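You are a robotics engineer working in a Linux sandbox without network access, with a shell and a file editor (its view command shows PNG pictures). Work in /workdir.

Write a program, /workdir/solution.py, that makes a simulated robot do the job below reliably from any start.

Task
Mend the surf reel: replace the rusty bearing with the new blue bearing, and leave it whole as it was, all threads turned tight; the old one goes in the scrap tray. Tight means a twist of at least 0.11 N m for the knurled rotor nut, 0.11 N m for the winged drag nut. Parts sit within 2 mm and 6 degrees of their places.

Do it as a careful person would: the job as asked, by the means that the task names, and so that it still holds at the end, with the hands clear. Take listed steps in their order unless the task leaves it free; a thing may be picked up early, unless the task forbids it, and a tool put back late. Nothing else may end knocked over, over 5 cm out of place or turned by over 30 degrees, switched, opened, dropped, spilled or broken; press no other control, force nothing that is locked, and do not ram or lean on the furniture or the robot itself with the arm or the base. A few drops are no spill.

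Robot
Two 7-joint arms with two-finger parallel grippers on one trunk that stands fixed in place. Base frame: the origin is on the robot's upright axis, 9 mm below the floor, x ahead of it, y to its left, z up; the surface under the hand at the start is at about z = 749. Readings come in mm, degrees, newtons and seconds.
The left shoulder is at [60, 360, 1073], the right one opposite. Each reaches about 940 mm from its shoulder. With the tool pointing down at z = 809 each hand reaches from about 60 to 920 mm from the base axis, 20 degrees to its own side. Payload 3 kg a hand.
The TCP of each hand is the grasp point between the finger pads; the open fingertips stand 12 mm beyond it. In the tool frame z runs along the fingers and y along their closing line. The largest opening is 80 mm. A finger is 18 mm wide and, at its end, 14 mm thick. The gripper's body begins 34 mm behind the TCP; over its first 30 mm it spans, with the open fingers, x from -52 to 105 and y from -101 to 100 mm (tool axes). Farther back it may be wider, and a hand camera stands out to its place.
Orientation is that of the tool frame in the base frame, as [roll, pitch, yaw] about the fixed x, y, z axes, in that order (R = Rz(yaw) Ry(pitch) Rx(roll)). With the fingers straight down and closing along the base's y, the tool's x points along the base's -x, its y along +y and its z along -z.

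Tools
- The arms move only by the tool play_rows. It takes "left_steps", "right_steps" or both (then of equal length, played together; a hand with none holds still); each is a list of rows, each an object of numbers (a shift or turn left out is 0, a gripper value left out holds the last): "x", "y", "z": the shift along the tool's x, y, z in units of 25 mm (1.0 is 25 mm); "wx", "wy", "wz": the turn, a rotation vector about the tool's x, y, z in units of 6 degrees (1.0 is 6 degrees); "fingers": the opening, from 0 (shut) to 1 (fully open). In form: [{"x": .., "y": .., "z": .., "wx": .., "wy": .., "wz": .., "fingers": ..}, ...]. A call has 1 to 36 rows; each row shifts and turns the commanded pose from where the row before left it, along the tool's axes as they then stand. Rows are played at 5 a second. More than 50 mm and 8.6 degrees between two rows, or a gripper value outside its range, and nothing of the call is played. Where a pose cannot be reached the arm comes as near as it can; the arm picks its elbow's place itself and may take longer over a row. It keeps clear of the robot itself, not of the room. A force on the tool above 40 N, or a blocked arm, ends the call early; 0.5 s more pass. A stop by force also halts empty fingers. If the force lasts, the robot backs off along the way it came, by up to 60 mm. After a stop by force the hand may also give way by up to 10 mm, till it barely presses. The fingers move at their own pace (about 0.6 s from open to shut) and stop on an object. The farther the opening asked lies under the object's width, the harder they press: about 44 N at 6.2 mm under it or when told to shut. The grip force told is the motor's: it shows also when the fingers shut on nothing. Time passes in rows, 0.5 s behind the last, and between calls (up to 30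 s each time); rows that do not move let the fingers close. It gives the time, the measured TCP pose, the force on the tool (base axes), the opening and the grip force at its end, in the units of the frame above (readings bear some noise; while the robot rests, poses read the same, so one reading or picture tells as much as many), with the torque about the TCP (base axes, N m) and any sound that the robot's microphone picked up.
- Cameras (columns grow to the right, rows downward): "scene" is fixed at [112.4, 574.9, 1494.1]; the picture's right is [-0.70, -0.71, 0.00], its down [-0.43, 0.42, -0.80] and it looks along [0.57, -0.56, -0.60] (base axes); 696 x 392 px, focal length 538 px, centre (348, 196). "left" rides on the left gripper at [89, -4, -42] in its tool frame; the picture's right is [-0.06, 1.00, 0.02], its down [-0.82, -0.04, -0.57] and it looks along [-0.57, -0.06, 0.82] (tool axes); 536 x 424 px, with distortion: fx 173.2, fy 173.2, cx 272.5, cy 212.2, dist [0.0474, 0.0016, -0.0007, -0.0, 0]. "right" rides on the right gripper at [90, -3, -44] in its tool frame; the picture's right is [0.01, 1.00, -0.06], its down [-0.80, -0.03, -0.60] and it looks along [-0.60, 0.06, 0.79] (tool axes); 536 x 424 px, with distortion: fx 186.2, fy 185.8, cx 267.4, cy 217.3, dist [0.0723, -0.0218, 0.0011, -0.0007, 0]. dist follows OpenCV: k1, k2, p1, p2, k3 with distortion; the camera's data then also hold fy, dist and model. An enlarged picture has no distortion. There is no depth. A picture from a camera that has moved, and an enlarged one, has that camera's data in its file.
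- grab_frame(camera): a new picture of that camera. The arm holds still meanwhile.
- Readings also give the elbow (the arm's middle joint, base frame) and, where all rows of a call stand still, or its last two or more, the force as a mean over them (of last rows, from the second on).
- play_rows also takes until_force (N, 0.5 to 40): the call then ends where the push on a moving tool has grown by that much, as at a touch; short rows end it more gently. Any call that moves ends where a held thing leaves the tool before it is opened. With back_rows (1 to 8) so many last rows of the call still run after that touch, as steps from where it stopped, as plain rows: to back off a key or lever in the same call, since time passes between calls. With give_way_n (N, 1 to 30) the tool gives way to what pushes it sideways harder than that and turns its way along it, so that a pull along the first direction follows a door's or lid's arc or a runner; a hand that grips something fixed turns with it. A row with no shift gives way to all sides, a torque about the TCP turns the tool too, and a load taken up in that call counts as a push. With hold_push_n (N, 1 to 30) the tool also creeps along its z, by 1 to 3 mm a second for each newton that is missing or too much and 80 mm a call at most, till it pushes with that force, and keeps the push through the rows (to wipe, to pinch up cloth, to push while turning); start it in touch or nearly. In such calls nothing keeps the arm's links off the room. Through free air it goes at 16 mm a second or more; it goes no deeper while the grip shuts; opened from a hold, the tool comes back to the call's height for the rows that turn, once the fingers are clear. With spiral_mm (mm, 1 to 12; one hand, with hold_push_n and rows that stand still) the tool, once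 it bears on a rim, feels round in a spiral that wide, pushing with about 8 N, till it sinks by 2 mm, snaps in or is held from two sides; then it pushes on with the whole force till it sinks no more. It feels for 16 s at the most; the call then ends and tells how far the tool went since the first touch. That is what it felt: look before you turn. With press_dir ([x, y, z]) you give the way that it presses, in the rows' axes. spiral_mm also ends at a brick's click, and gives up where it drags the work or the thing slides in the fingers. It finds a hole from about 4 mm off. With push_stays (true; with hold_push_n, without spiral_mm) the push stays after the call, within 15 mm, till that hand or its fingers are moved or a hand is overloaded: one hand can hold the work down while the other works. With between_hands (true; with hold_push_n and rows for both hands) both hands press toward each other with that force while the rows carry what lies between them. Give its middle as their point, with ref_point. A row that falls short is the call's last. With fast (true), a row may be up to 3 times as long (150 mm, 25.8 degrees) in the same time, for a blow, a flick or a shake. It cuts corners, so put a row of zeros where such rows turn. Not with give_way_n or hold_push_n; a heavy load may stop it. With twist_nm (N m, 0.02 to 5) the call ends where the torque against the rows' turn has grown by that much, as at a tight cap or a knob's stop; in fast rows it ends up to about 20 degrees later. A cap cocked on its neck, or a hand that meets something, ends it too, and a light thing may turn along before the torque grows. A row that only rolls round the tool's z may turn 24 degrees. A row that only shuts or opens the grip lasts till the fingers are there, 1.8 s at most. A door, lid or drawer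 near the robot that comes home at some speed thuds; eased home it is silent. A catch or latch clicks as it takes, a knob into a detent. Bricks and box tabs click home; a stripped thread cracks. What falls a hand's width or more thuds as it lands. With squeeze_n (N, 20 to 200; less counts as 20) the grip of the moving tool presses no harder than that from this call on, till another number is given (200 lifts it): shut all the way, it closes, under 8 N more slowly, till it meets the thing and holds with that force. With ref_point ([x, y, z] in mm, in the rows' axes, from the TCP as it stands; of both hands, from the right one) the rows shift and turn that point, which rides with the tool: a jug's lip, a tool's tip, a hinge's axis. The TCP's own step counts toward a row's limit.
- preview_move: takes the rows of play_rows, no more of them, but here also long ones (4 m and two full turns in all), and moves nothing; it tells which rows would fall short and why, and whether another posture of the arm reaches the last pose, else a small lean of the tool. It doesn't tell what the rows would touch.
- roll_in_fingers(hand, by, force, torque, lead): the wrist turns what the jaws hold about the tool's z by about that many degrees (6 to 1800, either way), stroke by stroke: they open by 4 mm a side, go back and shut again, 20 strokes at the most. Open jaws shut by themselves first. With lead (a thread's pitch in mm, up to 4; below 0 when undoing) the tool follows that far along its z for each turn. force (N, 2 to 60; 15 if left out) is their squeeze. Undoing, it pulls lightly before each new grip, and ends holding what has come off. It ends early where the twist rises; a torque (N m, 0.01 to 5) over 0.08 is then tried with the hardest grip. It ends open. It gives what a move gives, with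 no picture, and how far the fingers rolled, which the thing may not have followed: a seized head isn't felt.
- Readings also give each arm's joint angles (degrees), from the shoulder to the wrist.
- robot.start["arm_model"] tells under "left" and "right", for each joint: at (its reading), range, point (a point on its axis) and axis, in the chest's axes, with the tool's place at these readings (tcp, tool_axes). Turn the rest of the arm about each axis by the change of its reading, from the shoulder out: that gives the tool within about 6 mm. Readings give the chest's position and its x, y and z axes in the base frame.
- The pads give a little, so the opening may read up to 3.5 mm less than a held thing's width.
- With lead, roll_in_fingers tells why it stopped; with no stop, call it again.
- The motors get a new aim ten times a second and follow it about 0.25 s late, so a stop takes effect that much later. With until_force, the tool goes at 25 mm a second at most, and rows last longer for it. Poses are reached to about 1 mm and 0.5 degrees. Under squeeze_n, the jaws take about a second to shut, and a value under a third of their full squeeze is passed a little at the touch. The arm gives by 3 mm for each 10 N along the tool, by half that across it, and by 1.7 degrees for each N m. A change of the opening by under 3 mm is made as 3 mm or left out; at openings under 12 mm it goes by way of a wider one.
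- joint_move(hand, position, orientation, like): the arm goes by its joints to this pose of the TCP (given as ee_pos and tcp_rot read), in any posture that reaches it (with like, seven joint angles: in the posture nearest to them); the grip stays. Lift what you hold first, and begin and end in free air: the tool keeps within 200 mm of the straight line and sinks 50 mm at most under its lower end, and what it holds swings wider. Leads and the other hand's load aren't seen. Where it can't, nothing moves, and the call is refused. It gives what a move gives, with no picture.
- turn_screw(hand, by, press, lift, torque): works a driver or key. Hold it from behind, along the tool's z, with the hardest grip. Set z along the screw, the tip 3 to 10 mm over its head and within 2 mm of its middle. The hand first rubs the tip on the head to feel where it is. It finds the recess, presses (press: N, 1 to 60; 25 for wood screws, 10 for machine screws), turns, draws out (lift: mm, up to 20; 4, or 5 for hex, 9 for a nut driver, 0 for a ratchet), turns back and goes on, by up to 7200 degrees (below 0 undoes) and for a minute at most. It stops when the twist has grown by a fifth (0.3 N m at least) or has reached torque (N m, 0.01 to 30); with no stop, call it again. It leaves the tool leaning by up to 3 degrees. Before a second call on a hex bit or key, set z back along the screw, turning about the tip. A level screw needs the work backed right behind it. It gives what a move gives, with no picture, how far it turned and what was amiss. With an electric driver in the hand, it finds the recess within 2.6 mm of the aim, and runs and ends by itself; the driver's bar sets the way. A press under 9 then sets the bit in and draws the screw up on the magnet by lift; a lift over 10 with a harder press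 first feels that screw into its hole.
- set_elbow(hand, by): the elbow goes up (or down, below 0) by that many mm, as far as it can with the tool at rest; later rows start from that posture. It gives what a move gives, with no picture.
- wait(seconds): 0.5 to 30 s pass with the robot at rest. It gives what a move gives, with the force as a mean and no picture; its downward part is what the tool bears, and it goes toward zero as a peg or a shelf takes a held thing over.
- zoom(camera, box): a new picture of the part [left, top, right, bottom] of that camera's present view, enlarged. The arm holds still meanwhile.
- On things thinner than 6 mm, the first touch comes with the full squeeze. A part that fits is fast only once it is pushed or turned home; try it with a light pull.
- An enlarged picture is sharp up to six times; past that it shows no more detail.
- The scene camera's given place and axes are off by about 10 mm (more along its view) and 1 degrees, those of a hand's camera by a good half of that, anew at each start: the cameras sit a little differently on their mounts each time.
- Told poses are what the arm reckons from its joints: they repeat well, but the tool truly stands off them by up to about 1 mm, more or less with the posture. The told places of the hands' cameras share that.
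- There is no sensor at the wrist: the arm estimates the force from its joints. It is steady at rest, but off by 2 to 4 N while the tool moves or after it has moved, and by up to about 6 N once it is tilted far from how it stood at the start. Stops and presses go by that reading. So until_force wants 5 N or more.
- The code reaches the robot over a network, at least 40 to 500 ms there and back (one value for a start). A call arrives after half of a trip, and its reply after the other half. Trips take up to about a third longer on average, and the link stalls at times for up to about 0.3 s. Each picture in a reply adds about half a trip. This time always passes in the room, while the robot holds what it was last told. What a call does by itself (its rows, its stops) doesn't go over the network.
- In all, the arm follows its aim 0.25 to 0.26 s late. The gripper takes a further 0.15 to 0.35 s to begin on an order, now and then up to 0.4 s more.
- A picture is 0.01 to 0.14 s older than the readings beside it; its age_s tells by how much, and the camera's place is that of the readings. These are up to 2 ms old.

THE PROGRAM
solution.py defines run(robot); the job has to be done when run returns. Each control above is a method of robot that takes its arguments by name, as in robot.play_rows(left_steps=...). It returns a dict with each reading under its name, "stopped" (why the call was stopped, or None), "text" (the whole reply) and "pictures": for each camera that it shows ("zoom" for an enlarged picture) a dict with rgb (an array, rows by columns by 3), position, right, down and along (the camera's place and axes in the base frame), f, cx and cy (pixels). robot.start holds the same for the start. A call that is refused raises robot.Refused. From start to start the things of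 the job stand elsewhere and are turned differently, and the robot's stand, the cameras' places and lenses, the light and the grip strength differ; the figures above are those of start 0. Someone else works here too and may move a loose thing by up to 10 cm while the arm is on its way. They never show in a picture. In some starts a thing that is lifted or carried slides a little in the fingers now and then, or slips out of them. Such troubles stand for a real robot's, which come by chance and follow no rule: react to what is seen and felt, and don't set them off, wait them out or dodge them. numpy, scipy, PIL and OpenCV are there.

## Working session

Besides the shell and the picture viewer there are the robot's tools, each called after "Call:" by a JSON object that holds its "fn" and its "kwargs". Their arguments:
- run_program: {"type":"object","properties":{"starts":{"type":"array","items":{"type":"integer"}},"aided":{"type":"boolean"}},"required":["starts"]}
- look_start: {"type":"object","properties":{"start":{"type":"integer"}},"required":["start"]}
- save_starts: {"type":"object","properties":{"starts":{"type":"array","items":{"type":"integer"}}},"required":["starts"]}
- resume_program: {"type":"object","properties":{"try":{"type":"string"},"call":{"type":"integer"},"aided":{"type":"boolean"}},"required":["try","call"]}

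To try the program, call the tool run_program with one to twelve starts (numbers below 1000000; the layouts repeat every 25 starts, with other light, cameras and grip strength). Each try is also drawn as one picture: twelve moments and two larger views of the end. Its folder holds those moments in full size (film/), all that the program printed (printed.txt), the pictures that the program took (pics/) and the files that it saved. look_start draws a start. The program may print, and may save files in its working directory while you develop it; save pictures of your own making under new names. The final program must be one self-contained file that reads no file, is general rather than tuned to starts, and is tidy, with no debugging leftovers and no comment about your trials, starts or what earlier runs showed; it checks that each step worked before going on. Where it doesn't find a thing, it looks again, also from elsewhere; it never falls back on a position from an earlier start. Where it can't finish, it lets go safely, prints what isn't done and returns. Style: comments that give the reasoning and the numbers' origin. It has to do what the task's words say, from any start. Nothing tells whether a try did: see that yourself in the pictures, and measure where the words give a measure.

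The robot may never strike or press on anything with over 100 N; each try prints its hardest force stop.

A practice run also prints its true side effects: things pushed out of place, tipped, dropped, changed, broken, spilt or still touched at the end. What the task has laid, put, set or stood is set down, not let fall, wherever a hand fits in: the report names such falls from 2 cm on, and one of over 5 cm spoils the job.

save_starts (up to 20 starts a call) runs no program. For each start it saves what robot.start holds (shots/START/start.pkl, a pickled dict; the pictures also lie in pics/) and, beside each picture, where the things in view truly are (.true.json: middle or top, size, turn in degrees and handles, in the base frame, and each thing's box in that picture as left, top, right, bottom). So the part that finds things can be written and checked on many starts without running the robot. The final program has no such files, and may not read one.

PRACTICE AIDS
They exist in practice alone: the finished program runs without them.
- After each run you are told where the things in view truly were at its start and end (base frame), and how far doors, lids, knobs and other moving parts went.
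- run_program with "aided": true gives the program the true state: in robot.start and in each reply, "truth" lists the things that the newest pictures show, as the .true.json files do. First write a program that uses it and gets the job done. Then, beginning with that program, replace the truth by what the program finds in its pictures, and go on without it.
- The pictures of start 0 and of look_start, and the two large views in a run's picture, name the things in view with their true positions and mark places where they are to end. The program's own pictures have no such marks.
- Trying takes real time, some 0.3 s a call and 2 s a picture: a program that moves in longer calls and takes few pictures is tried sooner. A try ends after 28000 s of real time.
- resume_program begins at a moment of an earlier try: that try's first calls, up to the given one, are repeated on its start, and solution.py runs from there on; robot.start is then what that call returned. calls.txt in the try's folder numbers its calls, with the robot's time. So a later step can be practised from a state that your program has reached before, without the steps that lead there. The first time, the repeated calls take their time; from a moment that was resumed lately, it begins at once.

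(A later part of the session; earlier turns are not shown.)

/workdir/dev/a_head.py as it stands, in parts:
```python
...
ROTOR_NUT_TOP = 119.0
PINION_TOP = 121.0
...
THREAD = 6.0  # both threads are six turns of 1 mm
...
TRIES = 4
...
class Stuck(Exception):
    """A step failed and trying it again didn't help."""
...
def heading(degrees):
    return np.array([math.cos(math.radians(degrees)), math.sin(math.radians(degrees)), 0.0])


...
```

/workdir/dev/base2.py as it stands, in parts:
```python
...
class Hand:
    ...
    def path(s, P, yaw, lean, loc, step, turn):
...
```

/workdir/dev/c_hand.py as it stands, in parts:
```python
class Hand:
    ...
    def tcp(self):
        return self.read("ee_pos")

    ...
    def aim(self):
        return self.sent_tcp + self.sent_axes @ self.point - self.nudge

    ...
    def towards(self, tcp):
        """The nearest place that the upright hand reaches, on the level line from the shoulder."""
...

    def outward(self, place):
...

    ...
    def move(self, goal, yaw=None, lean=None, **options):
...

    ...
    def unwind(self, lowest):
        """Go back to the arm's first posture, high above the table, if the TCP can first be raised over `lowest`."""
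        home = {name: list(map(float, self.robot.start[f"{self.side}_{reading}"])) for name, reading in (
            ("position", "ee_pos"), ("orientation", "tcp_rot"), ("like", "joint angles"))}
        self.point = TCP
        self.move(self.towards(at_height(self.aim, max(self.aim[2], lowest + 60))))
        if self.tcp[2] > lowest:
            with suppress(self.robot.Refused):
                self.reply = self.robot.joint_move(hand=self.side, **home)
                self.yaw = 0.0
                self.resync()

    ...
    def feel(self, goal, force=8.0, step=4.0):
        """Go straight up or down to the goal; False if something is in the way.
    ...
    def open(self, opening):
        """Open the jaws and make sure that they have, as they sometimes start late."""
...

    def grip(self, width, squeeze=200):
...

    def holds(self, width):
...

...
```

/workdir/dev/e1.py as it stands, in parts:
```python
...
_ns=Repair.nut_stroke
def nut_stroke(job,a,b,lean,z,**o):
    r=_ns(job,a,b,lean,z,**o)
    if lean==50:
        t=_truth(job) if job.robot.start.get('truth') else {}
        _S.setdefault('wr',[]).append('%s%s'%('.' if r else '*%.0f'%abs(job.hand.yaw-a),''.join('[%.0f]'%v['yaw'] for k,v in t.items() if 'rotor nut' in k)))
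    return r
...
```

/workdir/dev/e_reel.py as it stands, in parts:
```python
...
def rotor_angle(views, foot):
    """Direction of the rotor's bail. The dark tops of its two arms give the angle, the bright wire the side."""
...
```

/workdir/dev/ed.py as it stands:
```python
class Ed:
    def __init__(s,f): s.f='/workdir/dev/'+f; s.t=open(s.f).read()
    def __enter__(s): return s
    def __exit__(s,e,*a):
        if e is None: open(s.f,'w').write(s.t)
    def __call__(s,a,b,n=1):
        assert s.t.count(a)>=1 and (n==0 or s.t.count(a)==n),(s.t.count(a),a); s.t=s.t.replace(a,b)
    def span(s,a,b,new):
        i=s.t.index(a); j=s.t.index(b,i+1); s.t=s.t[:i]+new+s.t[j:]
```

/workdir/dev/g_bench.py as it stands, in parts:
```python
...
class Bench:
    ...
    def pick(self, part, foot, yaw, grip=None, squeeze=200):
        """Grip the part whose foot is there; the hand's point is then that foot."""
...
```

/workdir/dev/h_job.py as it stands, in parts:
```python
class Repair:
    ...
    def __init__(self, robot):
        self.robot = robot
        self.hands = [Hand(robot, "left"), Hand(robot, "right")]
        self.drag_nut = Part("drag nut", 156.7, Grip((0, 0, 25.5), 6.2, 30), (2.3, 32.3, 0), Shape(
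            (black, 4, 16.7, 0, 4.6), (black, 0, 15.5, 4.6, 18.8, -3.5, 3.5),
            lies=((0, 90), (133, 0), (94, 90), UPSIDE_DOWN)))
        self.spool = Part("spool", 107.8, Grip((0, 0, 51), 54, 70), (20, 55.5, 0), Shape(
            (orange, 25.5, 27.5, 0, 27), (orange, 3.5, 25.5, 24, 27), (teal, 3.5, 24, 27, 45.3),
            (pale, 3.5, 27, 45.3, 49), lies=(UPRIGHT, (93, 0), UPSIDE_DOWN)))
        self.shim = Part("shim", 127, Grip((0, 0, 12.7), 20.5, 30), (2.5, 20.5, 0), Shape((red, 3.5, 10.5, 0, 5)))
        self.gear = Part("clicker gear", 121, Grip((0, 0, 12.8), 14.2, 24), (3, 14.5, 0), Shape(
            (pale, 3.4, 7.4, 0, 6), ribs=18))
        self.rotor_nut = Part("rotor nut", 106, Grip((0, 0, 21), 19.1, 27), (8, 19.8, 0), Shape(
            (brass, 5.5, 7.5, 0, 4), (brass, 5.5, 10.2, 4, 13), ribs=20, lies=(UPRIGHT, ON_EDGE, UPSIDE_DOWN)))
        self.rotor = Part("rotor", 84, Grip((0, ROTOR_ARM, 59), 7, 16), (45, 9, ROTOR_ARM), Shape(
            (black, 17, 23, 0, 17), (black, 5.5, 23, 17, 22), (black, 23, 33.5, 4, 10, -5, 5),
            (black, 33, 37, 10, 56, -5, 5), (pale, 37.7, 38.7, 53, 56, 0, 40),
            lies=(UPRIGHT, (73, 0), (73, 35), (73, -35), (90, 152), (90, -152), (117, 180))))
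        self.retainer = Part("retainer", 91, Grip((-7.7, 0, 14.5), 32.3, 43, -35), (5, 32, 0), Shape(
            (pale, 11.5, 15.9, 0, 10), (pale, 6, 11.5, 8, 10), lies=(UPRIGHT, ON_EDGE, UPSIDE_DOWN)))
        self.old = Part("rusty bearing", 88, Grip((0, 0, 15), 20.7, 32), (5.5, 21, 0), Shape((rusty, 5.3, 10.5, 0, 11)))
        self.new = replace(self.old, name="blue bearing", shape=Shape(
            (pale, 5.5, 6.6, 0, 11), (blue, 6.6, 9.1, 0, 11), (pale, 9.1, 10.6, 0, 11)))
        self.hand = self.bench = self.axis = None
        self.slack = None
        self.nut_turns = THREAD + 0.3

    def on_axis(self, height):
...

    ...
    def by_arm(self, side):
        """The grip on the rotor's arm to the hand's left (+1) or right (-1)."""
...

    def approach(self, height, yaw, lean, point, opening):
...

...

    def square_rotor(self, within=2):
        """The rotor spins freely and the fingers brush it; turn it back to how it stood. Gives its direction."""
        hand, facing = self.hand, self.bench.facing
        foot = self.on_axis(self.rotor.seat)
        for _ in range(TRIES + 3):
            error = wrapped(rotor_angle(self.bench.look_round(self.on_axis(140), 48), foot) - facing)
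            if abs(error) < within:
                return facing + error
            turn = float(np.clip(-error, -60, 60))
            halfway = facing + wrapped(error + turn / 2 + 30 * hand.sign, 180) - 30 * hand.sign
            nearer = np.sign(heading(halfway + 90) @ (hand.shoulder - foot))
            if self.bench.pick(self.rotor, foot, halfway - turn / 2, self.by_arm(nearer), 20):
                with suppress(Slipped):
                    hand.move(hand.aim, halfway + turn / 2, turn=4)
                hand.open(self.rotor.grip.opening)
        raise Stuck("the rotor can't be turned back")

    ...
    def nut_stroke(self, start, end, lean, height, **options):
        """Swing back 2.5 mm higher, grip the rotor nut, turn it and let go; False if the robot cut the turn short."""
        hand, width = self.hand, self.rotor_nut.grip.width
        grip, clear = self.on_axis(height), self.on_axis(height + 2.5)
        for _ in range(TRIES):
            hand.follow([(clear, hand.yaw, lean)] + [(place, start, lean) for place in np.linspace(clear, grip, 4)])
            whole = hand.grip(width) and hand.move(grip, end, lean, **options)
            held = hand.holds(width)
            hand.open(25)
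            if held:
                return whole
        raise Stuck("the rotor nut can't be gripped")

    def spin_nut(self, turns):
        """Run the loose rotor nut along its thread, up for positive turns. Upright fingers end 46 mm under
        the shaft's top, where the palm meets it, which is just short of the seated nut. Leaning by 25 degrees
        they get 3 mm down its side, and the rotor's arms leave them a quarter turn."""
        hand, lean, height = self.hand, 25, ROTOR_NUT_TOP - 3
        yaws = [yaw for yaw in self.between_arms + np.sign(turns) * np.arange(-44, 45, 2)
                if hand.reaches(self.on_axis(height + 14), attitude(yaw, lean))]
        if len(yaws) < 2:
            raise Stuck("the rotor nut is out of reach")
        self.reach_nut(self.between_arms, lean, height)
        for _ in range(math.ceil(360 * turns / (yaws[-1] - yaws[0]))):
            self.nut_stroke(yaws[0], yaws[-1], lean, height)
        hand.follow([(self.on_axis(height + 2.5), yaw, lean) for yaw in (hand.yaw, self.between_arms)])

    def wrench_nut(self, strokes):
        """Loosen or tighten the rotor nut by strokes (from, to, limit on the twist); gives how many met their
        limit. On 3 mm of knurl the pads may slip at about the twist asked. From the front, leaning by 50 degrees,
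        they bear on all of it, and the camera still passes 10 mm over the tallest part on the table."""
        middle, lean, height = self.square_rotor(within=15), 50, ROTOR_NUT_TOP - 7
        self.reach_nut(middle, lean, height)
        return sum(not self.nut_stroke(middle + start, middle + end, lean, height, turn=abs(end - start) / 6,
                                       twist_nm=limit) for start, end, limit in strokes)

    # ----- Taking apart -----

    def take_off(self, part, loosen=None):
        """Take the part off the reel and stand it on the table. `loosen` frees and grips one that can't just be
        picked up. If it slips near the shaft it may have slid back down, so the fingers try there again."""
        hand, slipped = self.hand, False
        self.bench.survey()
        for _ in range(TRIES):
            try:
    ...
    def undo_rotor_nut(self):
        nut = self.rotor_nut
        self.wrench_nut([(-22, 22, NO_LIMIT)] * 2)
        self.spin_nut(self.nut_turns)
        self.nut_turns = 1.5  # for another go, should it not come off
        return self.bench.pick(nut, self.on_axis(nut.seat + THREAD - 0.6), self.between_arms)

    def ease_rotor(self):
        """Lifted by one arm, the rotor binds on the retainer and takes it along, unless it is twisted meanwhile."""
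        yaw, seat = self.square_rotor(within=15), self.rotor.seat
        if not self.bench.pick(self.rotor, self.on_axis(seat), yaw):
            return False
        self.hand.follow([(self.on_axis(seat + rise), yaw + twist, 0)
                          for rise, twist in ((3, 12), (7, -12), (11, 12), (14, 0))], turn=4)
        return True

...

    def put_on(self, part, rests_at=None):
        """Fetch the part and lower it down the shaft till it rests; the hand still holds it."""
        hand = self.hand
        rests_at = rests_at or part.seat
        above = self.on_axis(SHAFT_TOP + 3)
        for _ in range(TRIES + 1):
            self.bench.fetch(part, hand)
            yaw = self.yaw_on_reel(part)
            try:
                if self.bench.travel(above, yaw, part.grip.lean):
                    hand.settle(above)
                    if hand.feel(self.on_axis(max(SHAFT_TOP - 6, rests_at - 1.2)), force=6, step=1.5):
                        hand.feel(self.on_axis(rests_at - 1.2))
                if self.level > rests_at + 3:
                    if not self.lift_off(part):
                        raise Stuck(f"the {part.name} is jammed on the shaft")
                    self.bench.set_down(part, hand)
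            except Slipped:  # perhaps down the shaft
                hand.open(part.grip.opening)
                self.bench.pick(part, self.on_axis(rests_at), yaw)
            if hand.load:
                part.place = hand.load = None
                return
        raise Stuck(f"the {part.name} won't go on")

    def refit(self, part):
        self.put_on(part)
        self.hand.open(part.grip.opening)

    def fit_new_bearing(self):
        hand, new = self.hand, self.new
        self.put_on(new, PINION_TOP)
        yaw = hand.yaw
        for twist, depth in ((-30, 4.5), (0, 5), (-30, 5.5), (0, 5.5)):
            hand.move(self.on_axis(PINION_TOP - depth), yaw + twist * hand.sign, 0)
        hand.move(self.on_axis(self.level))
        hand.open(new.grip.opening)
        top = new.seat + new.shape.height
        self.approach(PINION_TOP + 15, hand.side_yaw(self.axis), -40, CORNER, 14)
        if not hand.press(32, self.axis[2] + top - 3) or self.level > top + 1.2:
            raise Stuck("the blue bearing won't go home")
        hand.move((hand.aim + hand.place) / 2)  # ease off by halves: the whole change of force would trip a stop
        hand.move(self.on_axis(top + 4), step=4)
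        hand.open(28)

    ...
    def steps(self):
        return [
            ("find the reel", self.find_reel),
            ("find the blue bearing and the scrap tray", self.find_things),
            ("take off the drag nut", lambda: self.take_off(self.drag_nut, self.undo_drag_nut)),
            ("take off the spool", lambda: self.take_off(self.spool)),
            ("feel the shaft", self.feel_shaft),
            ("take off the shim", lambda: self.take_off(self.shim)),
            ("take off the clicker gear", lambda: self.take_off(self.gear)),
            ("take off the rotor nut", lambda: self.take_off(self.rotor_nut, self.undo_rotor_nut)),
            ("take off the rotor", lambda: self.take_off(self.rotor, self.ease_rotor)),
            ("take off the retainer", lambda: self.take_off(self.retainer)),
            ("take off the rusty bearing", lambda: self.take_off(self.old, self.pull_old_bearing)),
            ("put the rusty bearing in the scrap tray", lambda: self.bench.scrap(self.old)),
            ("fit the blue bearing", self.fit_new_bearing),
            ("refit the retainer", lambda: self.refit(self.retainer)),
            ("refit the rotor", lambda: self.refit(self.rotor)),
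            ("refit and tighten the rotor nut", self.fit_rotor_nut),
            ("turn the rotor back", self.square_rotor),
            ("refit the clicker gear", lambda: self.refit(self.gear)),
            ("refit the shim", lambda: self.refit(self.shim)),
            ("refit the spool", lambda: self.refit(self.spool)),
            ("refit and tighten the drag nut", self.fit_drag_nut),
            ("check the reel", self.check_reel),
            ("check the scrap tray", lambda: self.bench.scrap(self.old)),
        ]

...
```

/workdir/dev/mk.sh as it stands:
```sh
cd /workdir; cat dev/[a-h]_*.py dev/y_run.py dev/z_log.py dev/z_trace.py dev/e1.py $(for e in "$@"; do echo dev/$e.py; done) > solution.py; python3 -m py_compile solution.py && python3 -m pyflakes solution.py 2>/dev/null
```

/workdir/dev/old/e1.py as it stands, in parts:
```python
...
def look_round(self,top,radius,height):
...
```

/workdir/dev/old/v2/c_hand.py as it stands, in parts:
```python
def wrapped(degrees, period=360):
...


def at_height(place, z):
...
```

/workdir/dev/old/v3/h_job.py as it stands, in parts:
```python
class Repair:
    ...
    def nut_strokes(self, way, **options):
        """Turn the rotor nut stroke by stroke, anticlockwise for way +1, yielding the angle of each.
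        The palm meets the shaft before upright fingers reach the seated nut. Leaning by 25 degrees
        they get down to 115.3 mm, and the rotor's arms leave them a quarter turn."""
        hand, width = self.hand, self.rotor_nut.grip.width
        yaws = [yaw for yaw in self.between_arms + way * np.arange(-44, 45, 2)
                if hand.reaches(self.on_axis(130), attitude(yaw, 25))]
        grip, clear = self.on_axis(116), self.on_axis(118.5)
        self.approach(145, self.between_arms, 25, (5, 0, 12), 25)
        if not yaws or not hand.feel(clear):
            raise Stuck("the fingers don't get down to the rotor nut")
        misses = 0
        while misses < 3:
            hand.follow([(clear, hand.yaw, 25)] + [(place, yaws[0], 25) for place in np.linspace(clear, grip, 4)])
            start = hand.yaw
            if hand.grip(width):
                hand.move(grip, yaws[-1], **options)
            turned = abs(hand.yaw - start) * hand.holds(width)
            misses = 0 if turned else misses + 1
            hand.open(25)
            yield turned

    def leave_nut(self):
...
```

```bash
cd /workdir; grep "left 620 60 -50 0 28 15\|left 575 43 -45 0 28 15" runs/078_start185/trace.txt | cut -c1-400; awk "/===== 7 /{f=1} /===== 8 /{f=0} f" runs/077_start185/trace.txt | grep -v TRUTH | sed 's/ err=.*//; s/  */ /g' | cut -c1-260 | head -50
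```

```text
left 575 43 -45 0 28 15 left hand would fall short: row 3, 4 (row 3: the arm would meet the other arm; short by 6.0 mm and 26.0 degrees; another posture of the arm reaches the last pose)
left 620 60 -50 0 28 15 left hand would fall short: row 3, 4 (row 3: the arm would meet the other arm; short by 5.0 mm and 24.0 degrees; another posture of the arm reaches the last pose)
===== 7 take off the rotor nut
 travel 0.0 0.0 -> True #234 t=462.8 l at=[-139.2 9. 350.2] y=0 l=0 w=24.0 g=0 F=[-2.3 1.1 0.3] Tz=-0.23 j=[ 22. 17. -19. 34.]
 travel 0 0.0 -> True #237 t=466.4 l at=[ 0.1 0.1 268.8] y=0 l=0 w=24.0 g=0 F=[-3. 1.4 1.4] Tz=-0.14 j=[20. 13. 8. 34.]
 roll -180 -> True #240 t=470.8 l at=[ 0.4 0.4 268.5] y=-180 l=0 w=24.0 g=0 F=[-1.3 0.4 2.1] Tz=-0.05 j=[ 31. 2. 8. -145.]
 move -3.5 50 -> True #245 t=485.3 l at=[ -0.3 0.1 145.5] y=-4 l=50 w=24.0 g=0 F=[ 2.2 -1.8 0.2] Tz=0.19 j=[-63. 102. 46. 56.]
 feel -> True #245 t=485.3 l at=[ -0.3 0.1 145.5] y=-4 l=50 w=24.0 g=0 F=[ 2.2 -1.8 0.2] Tz=0.19 j=[-63. 102. 46. 56.]
 travel -3.5 50 25 -> True #245 t=485.3 l at=[ -0.3 0.1 145.5] y=-4 l=50 w=24.0 g=0 F=[ 2.2 -1.8 0.2] Tz=0.19 j=[-63. 102. 46. 56.]
 settle -> None #245 t=485.3 l at=[ -0.3 0.1 145.5] y=-4 l=50 w=24.0 g=0 F=[ 2.2 -1.8 0.2] Tz=0.19 j=[-63. 102. 46. 56.]
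 move -3.5 50 -> True #246 t=487.9 l at=[ 0.3 0.3 115.2] y=-4 l=50 w=24.0 g=0 F=[ 2.2 -1.9 2.3] Tz=0.3 j=[-58. 98. 50. 58.]
 feel -> True #246 t=487.9 l at=[ 0.3 0.3 115.2] y=-4 l=50 w=24.0 g=0 F=[ 2.2 -1.9 2.3] Tz=0.3 j=[-58. 98. 50. 58.]
 | left hand out of reach, approached as far as the arm can: row 3 (row 3: joint 6 at its end (1 is at the shoulder); short by 2.0 mm and 8.0 degrees)
 grip 19.1 -> True #248 t=490.7 l at=[ -0.7 -0.2 116.2] y=-11 l=50 w=19.2 g=33 F=[ 2.3 -3.5 2.7] Tz=0.04 j=[-52. 90. 45. 46.]
 move 18.5 50 -> True #249 t=492.3 l at=[ -0.7 -0.3 116.2] y=18 l=50 w=18.9 g=33 F=[-1. 1.6 10.8] Tz=-0.64 j=[-63. 111. 60. 59.]
 grip 19.1 -> True #254 t=500.4 l at=[ -0.2 -0.2 112.2] y=-26 l=50 w=19.2 g=33 F=[ 1.7 -1.5 2.4] Tz=0.11 j=[-73. 121. 83. -68.]
 move 18.5 50 -> True #255 t=502.5 l at=[ -1.3 -0.4 112.2] y=18 l=50 w=18.9 g=33 F=[-3.2 0.2 2.4] Tz=-0.01 j=[-28. 79. 48. -42.]
 | left hand out of reach, approached as far as the arm can: row 5 (row 5: joint 5, 6 at its end (1 is at the shoulder); short by 2.0 mm and 4.0 degrees)
 | left hand out of reach, approached as far as the arm can: row 3 (row 3: joint 5, 6 at its end (1 is at the shoulder); short by 1.0 mm and 6.0 degrees)
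 | left hand out of reach, approached as far as the arm can: row 1 (row 1: joint 5, 6 at its end (1 is at the shoulder); short by 23.0 mm and 1.0 degrees)
 move -> False #261 t=509.3 l at=[ -6.7 2. 211.8] y=18 l=39 w=24.9 g=0 F=[ 1.1 -0.5 0.6] Tz=-0.13 j=[ -46. 84. 38. -100.]
 unwind 1006.7 -> None #261 t=509.3 l at=[ -6.7 2. 211.8] y=18 l=39 w=24.9 g=0 F=[ 1.1 -0.5 0.6] Tz=-0.13 j=[ -46. 84. 38. -100.]
 | left hand out of reach, approached as far as the arm can: row 1 (row 1: joint 5, 6 at its end (1 is at the shoulder); short by 1.0 mm and 6.0 degrees)
 travel -93.5 25 25 -> False #262 t=510.4 l at=[ -4. 3.6 198.3] y=18 l=38 w=24.9 g=0 F=[-0.9 0.7 -0.3] Tz=-0.15 j=[ -45. 83. 38. -101.]
 | left hand out of reach, approached as far as the arm can: row 2 (row 2: joint 5, 6 at its end (1 is at the shoulder); short by 6.0 mm and 1.0 degrees)
 move 17.6 38.3 -> False #264 t=512.9 l at=[ -4.4 5.3 200.8] y=18 l=38 w=33.0 g=0 F=[ 0.9 -3.3 -0.1] Tz=0.25 j=[ -45. 83. 38. -100.]
 move 17.6 38.3 -> True #265 t=514.1 l at=[ -4. 4.5 196.6] y=18 l=38 w=33.0 g=0 F=[ 2.7 -1.6 1.4] Tz=0.09 j=[ -44. 82. 38. -101.]
 | left hand out of reach, approached as far as the arm can: row 2 (row 2: joint 5, 6 at its end (1 is at the shoulder); short by 4.0 mm and 1.0 degrees)
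 move 17.6 38.3 -> False #266 t=515.4 l at=[ -4.5 5.4 198.7] y=18 l=38 w=33.0 g=0 F=[0. 0. 1.3] Tz=-0.27 j=[ -44. 83. 37. -101.]
 move 17.6 38.3 -> True #267 t=516.6 l at=[ -4.1 3.9 194.6] y=18 l=38 w=33.0 g=0 F=[0.7 0. 1.4] Tz=0.16 j=[ -44. 82. 38. -100.]
 | left hand out of reach, approached as far as the arm can: row 5 (row 5: joint 5, 6 at its end (1 is at the shoulder); short by 4.0 mm and 1.0 degrees)
 move 17.6 38.3 -> False #268 t=518.5 l at=[ -4.1 4.8 201.5] y=18 l=38 w=33.0 g=0 F=[0.1 0.6 0.7] Tz=-0.3 j=[ -45. 83. 37. -100.]
 move 17.6 38.3 -> True #269 t=519.7 l at=[ -4.1 5. 197.2] y=18 l=38 w=33.0 g=0 F=[ 0.3 -0.7 0.9] Tz=-0.03 j=[ -44. 82. 37. -100.]
 | left hand out of reach, approached as far as the arm can: row 2 (row 2: joint 5, 6 at its end (1 is at the shoulder); short by 4.0 mm and 1.0 degrees)
 move 17.6 38.3 -> False #270 t=521.0 l at=[ -4.1 4.7 199.1] y=18 l=38 w=33.0 g=0 F=[ 0. -1.1 0.3] Tz=-0.02 j=[ -44. 82. 37. -100.]
 move 17.6 38.3 -> True #271 t=522.9 l at=[ -4.4 3.9 196. ] y=18 l=38 w=33.0 g=0 F=[ 2.4 -1.1 1.2] Tz=-0.02 j=[ -44. 82. 38. -100.]
 | left hand out of reach, approached as far as the arm can: row 4 (row 4: joint 5, 6 at its end (1 is at the shoulder); short by 4.0 mm and 1.0 degrees)
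 move 17.6 38.3 -> False #272 t=525.3 l at=[ -4.9 5.9 200.6] y=18 l=38 w=33.0 g=0 F=[ 1.3 -0.2 0. ] Tz=-0.05 j=[-44. 83. 37. -99.]
 move 17.6 38.3 -> True #273 t=526.6 l at=[ -3.9 4.7 196.6] y=18 l=38 w=33.0 g=0 F=[ 0.4 -1. 1.6] Tz=0.11 j=[-44. 82. 37. -99.]
 | left hand out of reach, approached as far as the arm can: row 2 (row 2: joint 5, 6 at its end (1 is at the shoulder); short by 4.0 mm and 1.0 degrees)
 move 17.6 38.3 -> False #274 t=527.9 l at=[ -4. 4.8 198.2] y=18 l=38 w=33.0 g=0 F=[0.4 0.3 1.5] Tz=-0.16 j=[-44. 82. 37. -99.]
 move 17.6 38.3 -> True #275 t=529.0 l at=[ -4.9 5. 194. ] y=18 l=38 w=33.0 g=0 F=[ 0.4 -1.3 1.7] Tz=0.21 j=[-44. 82. 38. -99.]
 feel -> False #275 t=529.0 l at=[ -4.9 5. 194. ] y=18 l=38 w=33.0 g=0 F=[ 0.4 -1.3 1.7] Tz=0.21 j=[-44. 82. 38. -99.]
 | left hand out of reach, approached as far as the arm can: row 5 (row 5: joint 5, 6 at its end (1 is at the shoulder); short by 30.0 mm and 3.0 degrees)
 move 0.0 0.0 -> False #276 t=531.1 l at=[-52.4 150.4 273.2] y=13 l=28 w=33.0 g=0 F=[ 0.6 -2. 0.8] Tz=0.18 j=[ -69. 96. 10. -126.]
```

```bash
cd /workdir; grep -h "twist" runs/077_start186/trace.txt | head -2; grep -n -B6 -A3 "passed its limit" runs/077_start186/trace.txt | grep -v TRUTH | sed 's/ Tz=.*//; s/  */ /g' | cut -c1-220
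```

```text
501- move -121.0 -40 -> True #538 t=1049.5 l at=[-0.3 0.4 93.6] y=-121 l=-40 w=27.6 g=0 F=[0.2 0.8 1.4]
502- | stopped in row 8 (left hand): the force on the tool changed by as much as was asked; the commanded pose now lies on the row's line, as far along as the tool got
503- move -121.0 -40 -> False #539 t=1051.6 l at=[-0.3 0.1 90.8] y=-121 l=-40 w=27.6 g=0 F=[0.2 1.1 1.8]
504- feel -> False #539 t=1051.6 l at=[-0.3 0.1 90.8] y=-121 l=-40 w=27.6 g=0 F=[0.2 1.1 1.8]
505- move -141.0 -40 -> True #541 t=1053.5 l at=[-0.3 -0.2 91.2] y=-141 l=-40 w=27.6 g=0 F=[-0.7 0.3 1. ]
506- settle 0.5 -> None #541 t=1053.5 l at=[-0.3 -0.2 91.2] y=-141 l=-40 w=27.6 g=0 F=[-0.7 0.3 1. ]
507: | stopped in row 1 (left hand): the force on the tool passed its limit at 40 N (the readings are from after the stop); the commanded pose is now the measured one
508- grip 20.7 -> False #542 t=1054.5 l at=[-1. 2.2 91.1] y=-141 l=-40 w=14.5 g=44 F=[-0.6 -0.7 1.2]
509- move 4.5 0.0 -> True #546 t=1066.4 l at=[ 0.1 -0. 133.7] y=4 l=0 w=32.4 g=0 F=[-0.6 -0.1 -0.2]
510- feel -> True #546 t=1066.4 l at=[ 0.1 -0. 133.7] y=4 l=0 w=32.4 g=0 F=[-0.6 -0.1 -0.2]
--
638- move -> True #649 t=1264.5 l at=[ 0.5 -1.1 98.3] y=-121 l=-40 w=14.0 g=1 F=[-7.4 4.7 23.6]
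639- move -> True #650 t=1265.5 l at=[ 0.5 -1.1 98.3] y=-121 l=-40 w=14.0 g=1 F=[-5.5 4.9 26.9]
640- move -> True #651 t=1266.3 l at=[ 0.5 -1. 98.2] y=-121 l=-40 w=14.0 g=1 F=[-6.6 5.7 30.2]
641- move -> True #652 t=1267.0 l at=[ 0.5 -1. 98.2] y=-121 l=-40 w=14.0 g=1 F=[-7.2 6.1 32.1]
642- press 32 843.9 -> True #652 t=1267.0 l at=[ 0.5 -1. 98.2] y=-121 l=-40 w=14.0 g=1 F=[-7.2 6.1 32.1]
643- move -> True #653 t=1267.8 l at=[ 0.6 -1.1 98.3] y=-121 l=-40 w=14.3 g=1 F=[-6.3 5.6 17.6]
644: | stopped in row 3 (left hand): the force on the tool passed its limit at 40 N (the readings are from after the stop); the commanded pose is now the measured one
645- move -> False #654 t=1268.9 l at=[ 0.2 -1.4 98.8] y=-121 l=-40 w=13.8 g=0 F=[-1.2 0.5 2.9]
646-===== 13 refit the retainer
647- travel -180 0.0 -> True #656 t=1274.5 l at=[-199.9 240.3 189.5] y=-180 l=0 w=27.8 g=0 F=[-0.2 1.2 0.7]
```

```bash
cd /workdir; grep -h "torque" runs/077_start186/trace.txt | head -2; grep -h "passed its limit" runs/07[357]_*/printed.txt; grep -h -A3 "press 32" runs/07[57]_*/trace.txt | grep -v "TRUTH\|====\|^--" | sed 's/ Tz=.*//; s/  */ /g' | cut -c1-160 | head -30
```

```text
      | stopped in row 5 (left hand): the torque grew by the amount asked; the commanded pose is now the measured one
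      | stopped in row 2 (left hand): the torque grew by the amount asked; the commanded pose is now the measured one
 press 32 828.2 -> True #631 t=1387.5 l at=[ 0.4 -0.4 98. ] y=-121 l=-40 w=14.1 g=2 F=[-13.4 4.3 32.9]
 move -> True #632 t=1388.5 l at=[ 0.5 -0.4 98.1] y=-121 l=-40 w=14.1 g=1 F=[-9.1 3.1 18.2]
 move -> True #633 t=1390.2 l at=[ 0.1 0.4 103.3] y=-121 l=-40 w=13.8 g=0 F=[-0.7 0.5 1.4]
 press 32 835.3 -> True #659 t=1403.9 r at=[ 1.2 0.1 98.3] y=127 l=-40 w=14.2 g=3 F=[-7.1 -4.4 31.3]
 move -> True #660 t=1404.9 r at=[ 1.1 0.1 98.4] y=127 l=-40 w=14.2 g=3 F=[-2.5 -1.6 17.4]
 move -> True #661 t=1406.6 r at=[ -0.1 0.6 102.8] y=127 l=-40 w=13.7 g=0 F=[-0.7 1.8 0.9]
 press 32 843.9 -> True #652 t=1267.0 l at=[ 0.5 -1. 98.2] y=-121 l=-40 w=14.0 g=1 F=[-7.2 6.1 32.1]
 move -> True #653 t=1267.8 l at=[ 0.6 -1.1 98.3] y=-121 l=-40 w=14.3 g=1 F=[-6.3 5.6 17.6]
 | stopped in row 3 (left hand): the force on the tool passed its limit at 40 N (the readings are from after the stop); the commanded pose is now the measured o
 move -> False #654 t=1268.9 l at=[ 0.2 -1.4 98.8] y=-121 l=-40 w=13.8 g=0 F=[-1.2 0.5 2.9]
```

```bash
cd /workdir; python3 - <<'E'
import sys; sys.path.insert(0,'/workdir/dev')
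from ed import Ed
with Ed('h_job.py') as e:
    e.span('    def square_rotor(self, within=2):','    def nut_stroke(','''    def turn_rotor(self, direction, within):
        """Take the rotor, which spins freely, by an arm and turn its bail that way; gives where it then points."""
        hand, foot = self.hand, self.on_axis(self.rotor.seat)
        for _ in range(TRIES + 3):
            error = wrapped(rotor_angle(self.bench.look_round(self.on_axis(140), 48), foot) - direction)
            if abs(error) < within:
                return direction + error
            turn = float(np.clip(-error, -60, 60))
            halfway = wrapped(direction + error + turn / 2 + 30 * hand.sign, 180) - 30 * hand.sign
            nearer = np.sign(heading(halfway + 90) @ (hand.shoulder - foot))
            if self.bench.pick(self.rotor, foot, halfway - turn / 2, self.by_arm(nearer), 20):
                with suppress(Slipped):
                    hand.move(hand.aim, halfway + turn / 2, turn=4)
                hand.open(self.rotor.grip.opening)
        raise Stuck("the rotor can't be turned")

    def reach_nut(self, yaw, lean, height):
        """Straddle the rotor nut. The point 5 mm off the fingertips' middle puts their lower corner beside it."""
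        self.approach(145, yaw, lean, (math.copysign(5, lean), 0, 12), 25)  # from 5 mm over the rotor's arms
        if not self.hand.feel(self.on_axis(height + 2.5)):
            raise Stuck("the fingers don't get down to the rotor nut")

''')
    e('''False if the robot cut the turn short."""''','''True if the twist met its limit."""''')
    e('''            whole = hand.grip(width) and hand.move(grip, end, lean, **options)
            held = hand.holds(width)
            hand.open(25)
            if held:
                return whole
''','''            if hand.grip(width):
                hand.move(grip, end, lean, **options)
            held, stopped = hand.holds(width), hand.reply["stopped"] or ""
            hand.open(25)
            if held:
                return "torque" in stopped
''')
    e('''        self.reach_nut(self.between_arms, lean, height)
''','''        self.turn_rotor(self.bench.facing, within=10)
        self.reach_nut(self.between_arms, lean, height)
''')
    e.span('''        limit. On 3 mm of knurl''','''        return sum(not''','''        limit. On 3 mm of knurl the pads may slip at about the twist asked. Leaning by 50 degrees they bear on
        all of it, but then they fit in only from the rotor's open side, opposite the bail. So the bail is first
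        turned 60 degrees across the forearm: nearer to its line the wrist locks, and farther is out of reach."""
        hand, lean, height = self.hand, -50, ROTOR_NUT_TOP - 7
        middle = self.turn_rotor(hand.outward(self.axis) + 60 * hand.sign, within=6) - 180 * hand.sign
        self.reach_nut(middle, lean, height)
''')
    e.span('''        return sum(not''','''    # ----- Taking apart''','''        stops = sum(self.nut_stroke(middle + start, middle + end, lean, height, turn=abs(end - start) / 6,
                                    twist_nm=limit) for start, end, limit in strokes)
        return stops

''')
    e('''        stops = sum(self.nut_stroke(middle + start, middle + end, lean, height, turn=abs(end - start) / 6,
                                    twist_nm=limit) for start, end, limit in strokes)
        return stops
''','''        return sum(self.nut_stroke(middle + start, middle + end, lean, height, turn=abs(end - start) / 6,
                                   twist_nm=limit) for start, end, limit in strokes)
''')
    e('''        self.spin_nut(self.nut_turns)
        self.nut_turns = 1.5  # for another go, should it not come off
''','''        self.spin_nut(THREAD + 0.3)
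''')
    e('''        self.nut_turns = THREAD + 0.3
''','')
    e('yaw, seat = self.square_rotor(within=15), self.rotor.seat','yaw, seat = self.turn_rotor(self.bench.facing, within=15), self.rotor.seat')
    e('("turn the rotor back", self.square_rotor)','("turn the rotor back", lambda: self.turn_rotor(self.bench.facing, within=2))')
    e('''    def put_on(self, part, rests_at=None):
        """Fetch the part and lower it down the shaft till it rests; the hand still holds it."""
        hand = self.hand
        rests_at = rests_at or part.seat
''','''    def put_on(self, part, rests_at, *or_lower):
        """Fetch the part and lower it down the shaft till it rests; the hand still holds it."""
        hand = self.hand
''')
    e('''                self.bench.pick(part, self.on_axis(rests_at), yaw)
''','''                for height in (rests_at, *or_lower):
                    if self.bench.pick(part, self.on_axis(height), yaw):
                        break
''')
    e('''        self.put_on(part)
''','''        self.put_on(part, part.seat)
''')
    e('self.put_on(new, PINION_TOP)','self.put_on(new, PINION_TOP, PINION_TOP - 3.5)')
    e('''        hand.move(self.on_axis(top + 4), step=4)
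''','''        hand.move(self.on_axis(top + 0.5), step=3)
''')
with Ed('c_hand.py') as e:
    e('''        self.move(self.towards(at_height(self.aim, max(self.aim[2], lowest + 60))))
''','''        above = self.towards(at_height(self.aim, max(self.aim[2], lowest + 60)))
        if not self.move(above) and self.tcp[2] > lowest - 80:  # the wrist has locked, but it's clear of the reel
            self.move(above, lean=0.0)
''')
E
sed -i 's/if lean==50:/if abs(lean)==50:/; s/(\x27.\x27 if r else/(\x27.\x27 if not r else/' dev/e1.py; grep -n "abs(lean)\|not r" dev/e1.py; grep -n square_rotor dev/[a-h]_*.py; sh dev/mk.sh; grep -h -m3 "torque\|stopped" runs/077_start186/calls.txt | cut -c1-300; grep -rn '"stopped"' dev/*.py | head
```

```text
23:    if abs(lean)==50:
25:        _S.setdefault('wr',[]).append('%s%s'%('.' if not r else '*%.0f'%abs(job.hand.yaw-a),''.join('[%.0f]'%v['yaw'] for k,v in t.items() if 'rotor nut' in k)))
dev/c_hand.py:88:            short = self.reply["stopped"] or "out of reach" in self.reply["text"]
dev/h_job.py:172:            held, stopped = hand.holds(width), hand.reply["stopped"] or ""
```

```bash
cd /workdir; python3 - <<'E'
import sys; sys.path.insert(0,'/workdir/dev')
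from ed import Ed
with Ed('h_job.py') as e:
    e('''held, stopped = hand.holds(width), hand.reply["stopped"] or ""''','''held, resisted = hand.holds(width), "torque grew" in hand.reply["text"]''')
    e('''return "torque" in stopped''','return resisted')
E
sh dev/mk.sh
```

```text
(no output)
```

Call:
{"fn": "run_program", "kwargs": {"starts": [206,210,205,207,211,202], "aided": true}}

```text
start 206: the program ran to its end; ended at 1872 s after 988 calls; force stops 0; side effects: none; picture: runs/079_start206/film.png
truly, at the start (base frame, mm): blue bearing middle [640.0, 92.0, 745.0], turned 73.0 degrees; surf reel rotor middle [538.0, 3.0, 852.0], turned -92.0 degrees; surf reel spool middle [530.0, 4.0, 872.0], turned -92.0 degrees; winged drag nut middle [530.0, 4.0, 907.0], turned 86.0 degrees; scrap tray top [476.0, -134.0, 743.0], turned -118.0 degrees; red pawl middle [487.0, 296.0, 744.0], turned -14.0 degrees; pawl spring middle [554.0, 265.0, 744.0], turned -150.0 degrees; red pawl middle [479.0, 393.0, 744.0], turned -27.0 degrees; pawl spring middle [555.0, 370.0, 744.0], turned 169.0 degrees; bronze click wheel middle [487.0, 436.0, 743.0], turned -97.0 degrees
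truly, at the end (base frame, mm): surf reel rotor middle [538.0, 4.0, 852.0], turned -93.0 degrees; surf reel spool middle [530.0, 4.0, 872.0], turned -109.0 degrees; winged drag nut middle [530.0, 4.0, 906.0], turned 164.0 degrees; rusty bearing middle [475.0, -135.0, 749.0], turned -87.0 degrees; scrap tray top [476.0, -134.0, 743.0], turned -118.0 degrees; brass drive gear middle [388.0, -600.0, 745.0], turned -76.0 degrees; pinion gear middle [452.0, -561.0, 747.0], turned -76.0 degrees; wooden grip middle [471.0, 495.0, 752.0], turned -120.0 degrees; twin grip handle middle [349.0, -705.0, 755.0], turned -48.0 degrees; red sealed bearing middle [484.0, -592.0, 745.0], turned -122.0 degrees; gear bridge middle [403.0, -471.0, 777.0], turned -96.0 degrees
axis [529.8   3.9 740.2] slack 1.51 -1.5 left
wrench .[-54] .[-9] yaw -135 [ 43.  30.   7. 113. -64.  64. -41.]
wrench *8[157] *5[157] *2[156] *1[156] .[156] *8[156] .[156] .[156] yaw -179 [  -9.   34.   53.  130. -116.   53.  -48.]
The reel is mended.
0:30 1:28 2:141 3:33 4:20 5:40 6:32 7:398 8:52 9:38 10:80 11:65 12:68 13:55 14:48 15:417 16:8 17:39 18:36 19:48 20:162 21:19 22:9

start 210: the program ran to its end; ended at 1881 s after 1014 calls; force stops 0; side effects: none; picture: runs/079_start210/film.png
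truly, at the start (base frame, mm): blue bearing middle [420.0, 100.0, 739.0], turned 65.0 degrees; surf reel rotor middle [550.0, 55.0, 846.0], turned -93.0 degrees; surf reel spool middle [542.0, 55.0, 866.0], turned -93.0 degrees; winged drag nut middle [542.0, 55.0, 901.0], turned -9.0 degrees; scrap tray top [491.0, -93.0, 738.0], turned -81.0 degrees; red pawl middle [535.0, 322.0, 738.0], turned 68.0 degrees; red pawl middle [513.0, 393.0, 738.0], turned -7.0 degrees; bronze click wheel middle [489.0, 434.0, 737.0], turned -52.0 degrees; pawl spring middle [639.0, 375.0, 738.0], turned 165.0 degrees; wooden grip middle [517.0, 505.0, 746.0], turned -117.0 degrees; pawl spring middle [644.0, 459.0, 738.0], turned -146.0 degrees; fly reel spool middle [732.0, 368.0, 754.0], turned -158.0 degrees; scrap tray middle [491.0, -93.0, 745.0], turned -81.0 degrees
truly, at the end (base frame, mm): surf reel rotor middle [551.0, 55.0, 846.0], turned -94.0 degrees; surf reel spool middle [542.0, 55.0, 866.0], turned -110.0 degrees; winged drag nut middle [542.0, 55.0, 900.0], turned 147.0 degrees; rusty bearing middle [491.0, -94.0, 743.0], turned 72.0 degrees; scrap tray top [491.0, -93.0, 738.0], turned -81.0 degrees; twin grip handle middle [351.0, -605.0, 749.0], turned -140.0 degrees; pinion gear middle [448.0, -582.0, 741.0], turned -99.0 degrees
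axis [542.6  54.8 734.7] slack 1.18 -3.5 left
!! 342.0 07 nut stopped in row 8 (left hand): the held thing left 
wrench .[-52] .[-6] yaw -131 [ 37.  29.   9. 116. -65.  64. -39.]
wrench *3[167] *6[167] *0[167] *4[167] *6[167] *0[167] .[166] .[166] yaw -176 [ -17.   32.   54.  133. -119.   52.  -47.]
The reel is mended.
0:29 1:19 2:148 3:29 4:19 5:34 6:35 7:391 8:44 9:39 10:75 11:72 12:69 13:44 14:46 15:437 16:27 17:48 18:38 19:44 20:158 21:19 22:9

start 205: the program ran to its end; ended at 2033 s after 1043 calls; force stops 0; side effects: none; picture: runs/079_start205/film.png
truly, at the start (base frame, mm): blue bearing middle [551.0, 162.0, 747.0], turned 173.0 degrees; surf reel rotor middle [583.0, 43.0, 853.0], turned -89.0 degrees; surf reel spool middle [575.0, 43.0, 874.0], turned -89.0 degrees; winged drag nut middle [575.0, 43.0, 909.0], turned -164.0 degrees; scrap tray top [549.0, -163.0, 745.0], turned -105.0 degrees; pawl spring middle [640.0, 362.0, 745.0], turned -171.0 degrees; red pawl middle [503.0, 299.0, 745.0], turned 25.0 degrees; fly reel spool middle [735.0, 386.0, 761.0], turned -116.0 degrees; pawl spring middle [606.0, 429.0, 745.0], turned -162.0 degrees; scrap tray middle [549.0, -163.0, 752.0], turned -105.0 degrees; red pawl middle [478.0, 398.0, 745.0], turned -19.0 degrees
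truly, at the end (base frame, mm): surf reel rotor middle [583.0, 42.0, 853.0], turned -89.0 degrees; surf reel spool middle [575.0, 43.0, 874.0], turned -78.0 degrees; winged drag nut middle [575.0, 43.0, 908.0], turned 163.0 degrees; rusty bearing middle [548.0, -163.0, 751.0], turned -64.0 degrees; scrap tray top [549.0, -163.0, 745.0], turned -105.0 degrees; brass drive gear middle [471.0, -566.0, 746.0], turned -98.0 degrees; wooden grip middle [515.0, 560.0, 754.0], turned -107.0 degrees; twin grip handle middle [434.0, -716.0, 756.0], turned -80.0 degrees
axis [575.2  42.9 741.6] slack 1.70 1.0 left
!! 365.4 07 nut stopped in row 7 (left hand): the held thing left 
wrench .[-50] .[-6] yaw -130 [ 21.  35.  26. 110. -72.  72. -40.]
wrench *6[169] *15[169] *1[169] .[169] *1[169] *1[169] .[169] .[169] yaw -175 [   3.   27.   34.  126. -112.   43.  -47.]
The reel is mended.
0:31 1:27 2:149 3:37 4:22 5:32 6:36 7:415 8:56 9:37 10:92 11:74 12:76 13:102 14:51 15:415 16:34 17:41 18:40 19:48 20:179 21:21 22:10

start 207: the program ran to its end; ended at 2068 s after 1085 calls; force stops 0; side effects: none; picture: runs/079_start207/film.png
truly, at the start (base frame, mm): blue bearing middle [614.0, -114.0, 745.0], turned 43.0 degrees; surf reel rotor middle [793.0, -79.0, 851.0], turned -85.0 degrees; surf reel spool middle [785.0, -80.0, 872.0], turned -85.0 degrees; winged drag nut middle [785.0, -80.0, 908.0], turned -112.0 degrees; scrap tray top [705.0, 85.0, 743.0], turned -166.0 degrees; scrap tray middle [705.0, 85.0, 750.0], turned -166.0 degrees; red pawl middle [721.0, 208.0, 743.0], turned 2.0 degrees; bronze click wheel middle [672.0, 314.0, 743.0], turned -89.0 degrees; wooden grip middle [683.0, 370.0, 752.0], turned -84.0 degrees; red pawl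 middle [766.0, 208.0, 743.0], turned 77.0 degrees
truly, at the end (base frame, mm): blue bearing middle [785.0, -80.0, 833.0], turned 82.0 degrees; surf reel rotor middle [793.0, -79.0, 851.0], turned -86.0 degrees; surf reel spool middle [785.0, -80.0, 872.0], turned -73.0 degrees; winged drag nut middle [785.0, -80.0, 906.0], turned 165.0 degrees; rusty bearing middle [705.0, 85.0, 749.0], turned -118.0 degrees; scrap tray top [705.0, 85.0, 743.0], turned -166.0 degrees
axis [785.1 -80.2 740.3] slack 1.84 5.0 right
!! 331.4 07 nut stopped in row 8 (right hand): the held thing left
wrench .[-55] .[-10] yaw 164 [ 24.  46.  -2.  89. -85.  28. -67.]
!! 1519.1 15 nut stopped in row 9 (right hand): the held thing left
!! 1543.3 15 nut stopped in row 9 (right hand): the held thing left
wrench *2[167] *0[166] *6[166] .[166] .[166] *2[168] .[166] .[167] yaw 120 [ 20.  62.  21.  62. -73.  78. -60.]
!! 1711.0 16 back stopped in row 10 (right hand): the held thing lef
The reel is mended.
0:33 1:17 2:133 3:32 4:22 5:32 6:34 7:442 8:50 9:38 10:82 11:73 12:77 13:43 14:49 15:531 16:59 17:34 18:36 19:38 20:174 21:23 22:10

start 211: the program ran to its end; ended at 1661 s after 836 calls; force stops 0; side effects: none; picture: runs/079_start211/film.png
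truly, at the start (base frame, mm): blue bearing middle [661.0, 402.0, 752.0], turned -20.0 degrees; surf reel rotor middle [794.0, 155.0, 859.0], turned -86.0 degrees; surf reel spool middle [786.0, 154.0, 879.0], turned -86.0 degrees; winged drag nut middle [786.0, 154.0, 915.0], turned 108.0 degrees; scrap tray top [582.0, 244.0, 751.0], turned 108.0 degrees
truly, at the end (base frame, mm): bearing retainer middle [786.0, 154.0, 843.0], turned -70.0 degrees; surf reel rotor middle [898.0, 101.0, 769.0], turned -62.0 degrees; clicker gear middle [606.0, 363.0, 750.0], turned 0.0 degrees; red spool shim middle [656.0, 324.0, 749.0], turned 0.0 degrees; surf reel spool middle [657.0, 74.0, 771.0], turned -91.0 degrees; knurled rotor nut middle [556.0, 124.0, 753.0], turned -148.0 degrees; winged drag nut middle [666.0, 163.0, 756.0], turned -180.0 degrees; rusty bearing middle [581.0, 242.0, 756.0], turned -82.0 degrees; scrap tray top [582.0, 244.0, 751.0], turned 108.0 degrees
axis [785.6 152.6 747.6] slack 1.36 4.5 left
!! 330.5 07 nut stopped in row 9 (left hand): the held thing left 
wrench .[-41] .[4] yaw -116 [ 11.  57.  25.  70. -74.  79. -57.]
!! 1165.2 14 rotor stopped in row 10 (left hand): the held thing left
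!! 1226.6 14 rotor left hand out of reach, approached as far as the a
Couldn't refit the rotor: the rotor can't be picked up.
Not done: refit the rotor; refit and tighten the rotor nut; turn the rotor back; refit the clicker gear; refit the shim; refit the spool; refit and tighten the drag nut; check the reel; check the scrap tray.
0:31 1:23 2:140 3:29 4:19 5:30 6:30 7:417 8:44 9:37 10:79 11:66 12:76 13:47

start 202: the program ran to its end; ended at 2047 s after 1018 calls; force stops 0; side effects: none; picture: runs/079_start202/film.png
truly, at the start (base frame, mm): blue bearing middle [625.0, -136.0, 742.0], turned 97.0 degrees; surf reel rotor middle [755.0, -117.0, 849.0], turned -91.0 degrees; surf reel spool middle [746.0, -116.0, 869.0], turned -91.0 degrees; winged drag nut middle [746.0, -116.0, 904.0], turned 61.0 degrees; scrap tray top [743.0, -273.0, 741.0], turned -87.0 degrees; scrap tray middle [743.0, -273.0, 748.0], turned -87.0 degrees; gear bridge middle [576.0, -558.0, 774.0], turned -110.0 degrees
truly, at the end (base frame, mm): blue bearing middle [746.0, -116.0, 831.0], turned 53.0 degrees; surf reel rotor middle [754.0, -117.0, 849.0], turned -92.0 degrees; surf reel spool middle [747.0, -117.0, 869.0], turned -128.0 degrees; winged drag nut middle [746.0, -116.0, 903.0], turned 164.0 degrees; rusty bearing middle [741.0, -273.0, 746.0], turned 123.0 degrees; scrap tray top [743.0, -273.0, 741.0], turned -87.0 degrees
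axis [ 746.  -116.9  739.1] slack 0.42 -1.5 right
wrench .[-51] .[-2] yaw 164 [  -3.   43.   30.  102. -107.   41.  -61.]
wrench *1[174] *2[176] *0[175] *1[174] *1[175] *0[174] .[174] .[174] yaw 118 [  4.  59.  41.  77. -86.  86. -51.]
The reel is mended.
0:32 1:19 2:170 3:32 4:22 5:33 6:32 7:362 8:47 9:40 10:82 11:72 12:136 13:48 14:50 15:423 16:33 17:37 18:46 19:106 20:184 21:26 22:10
```

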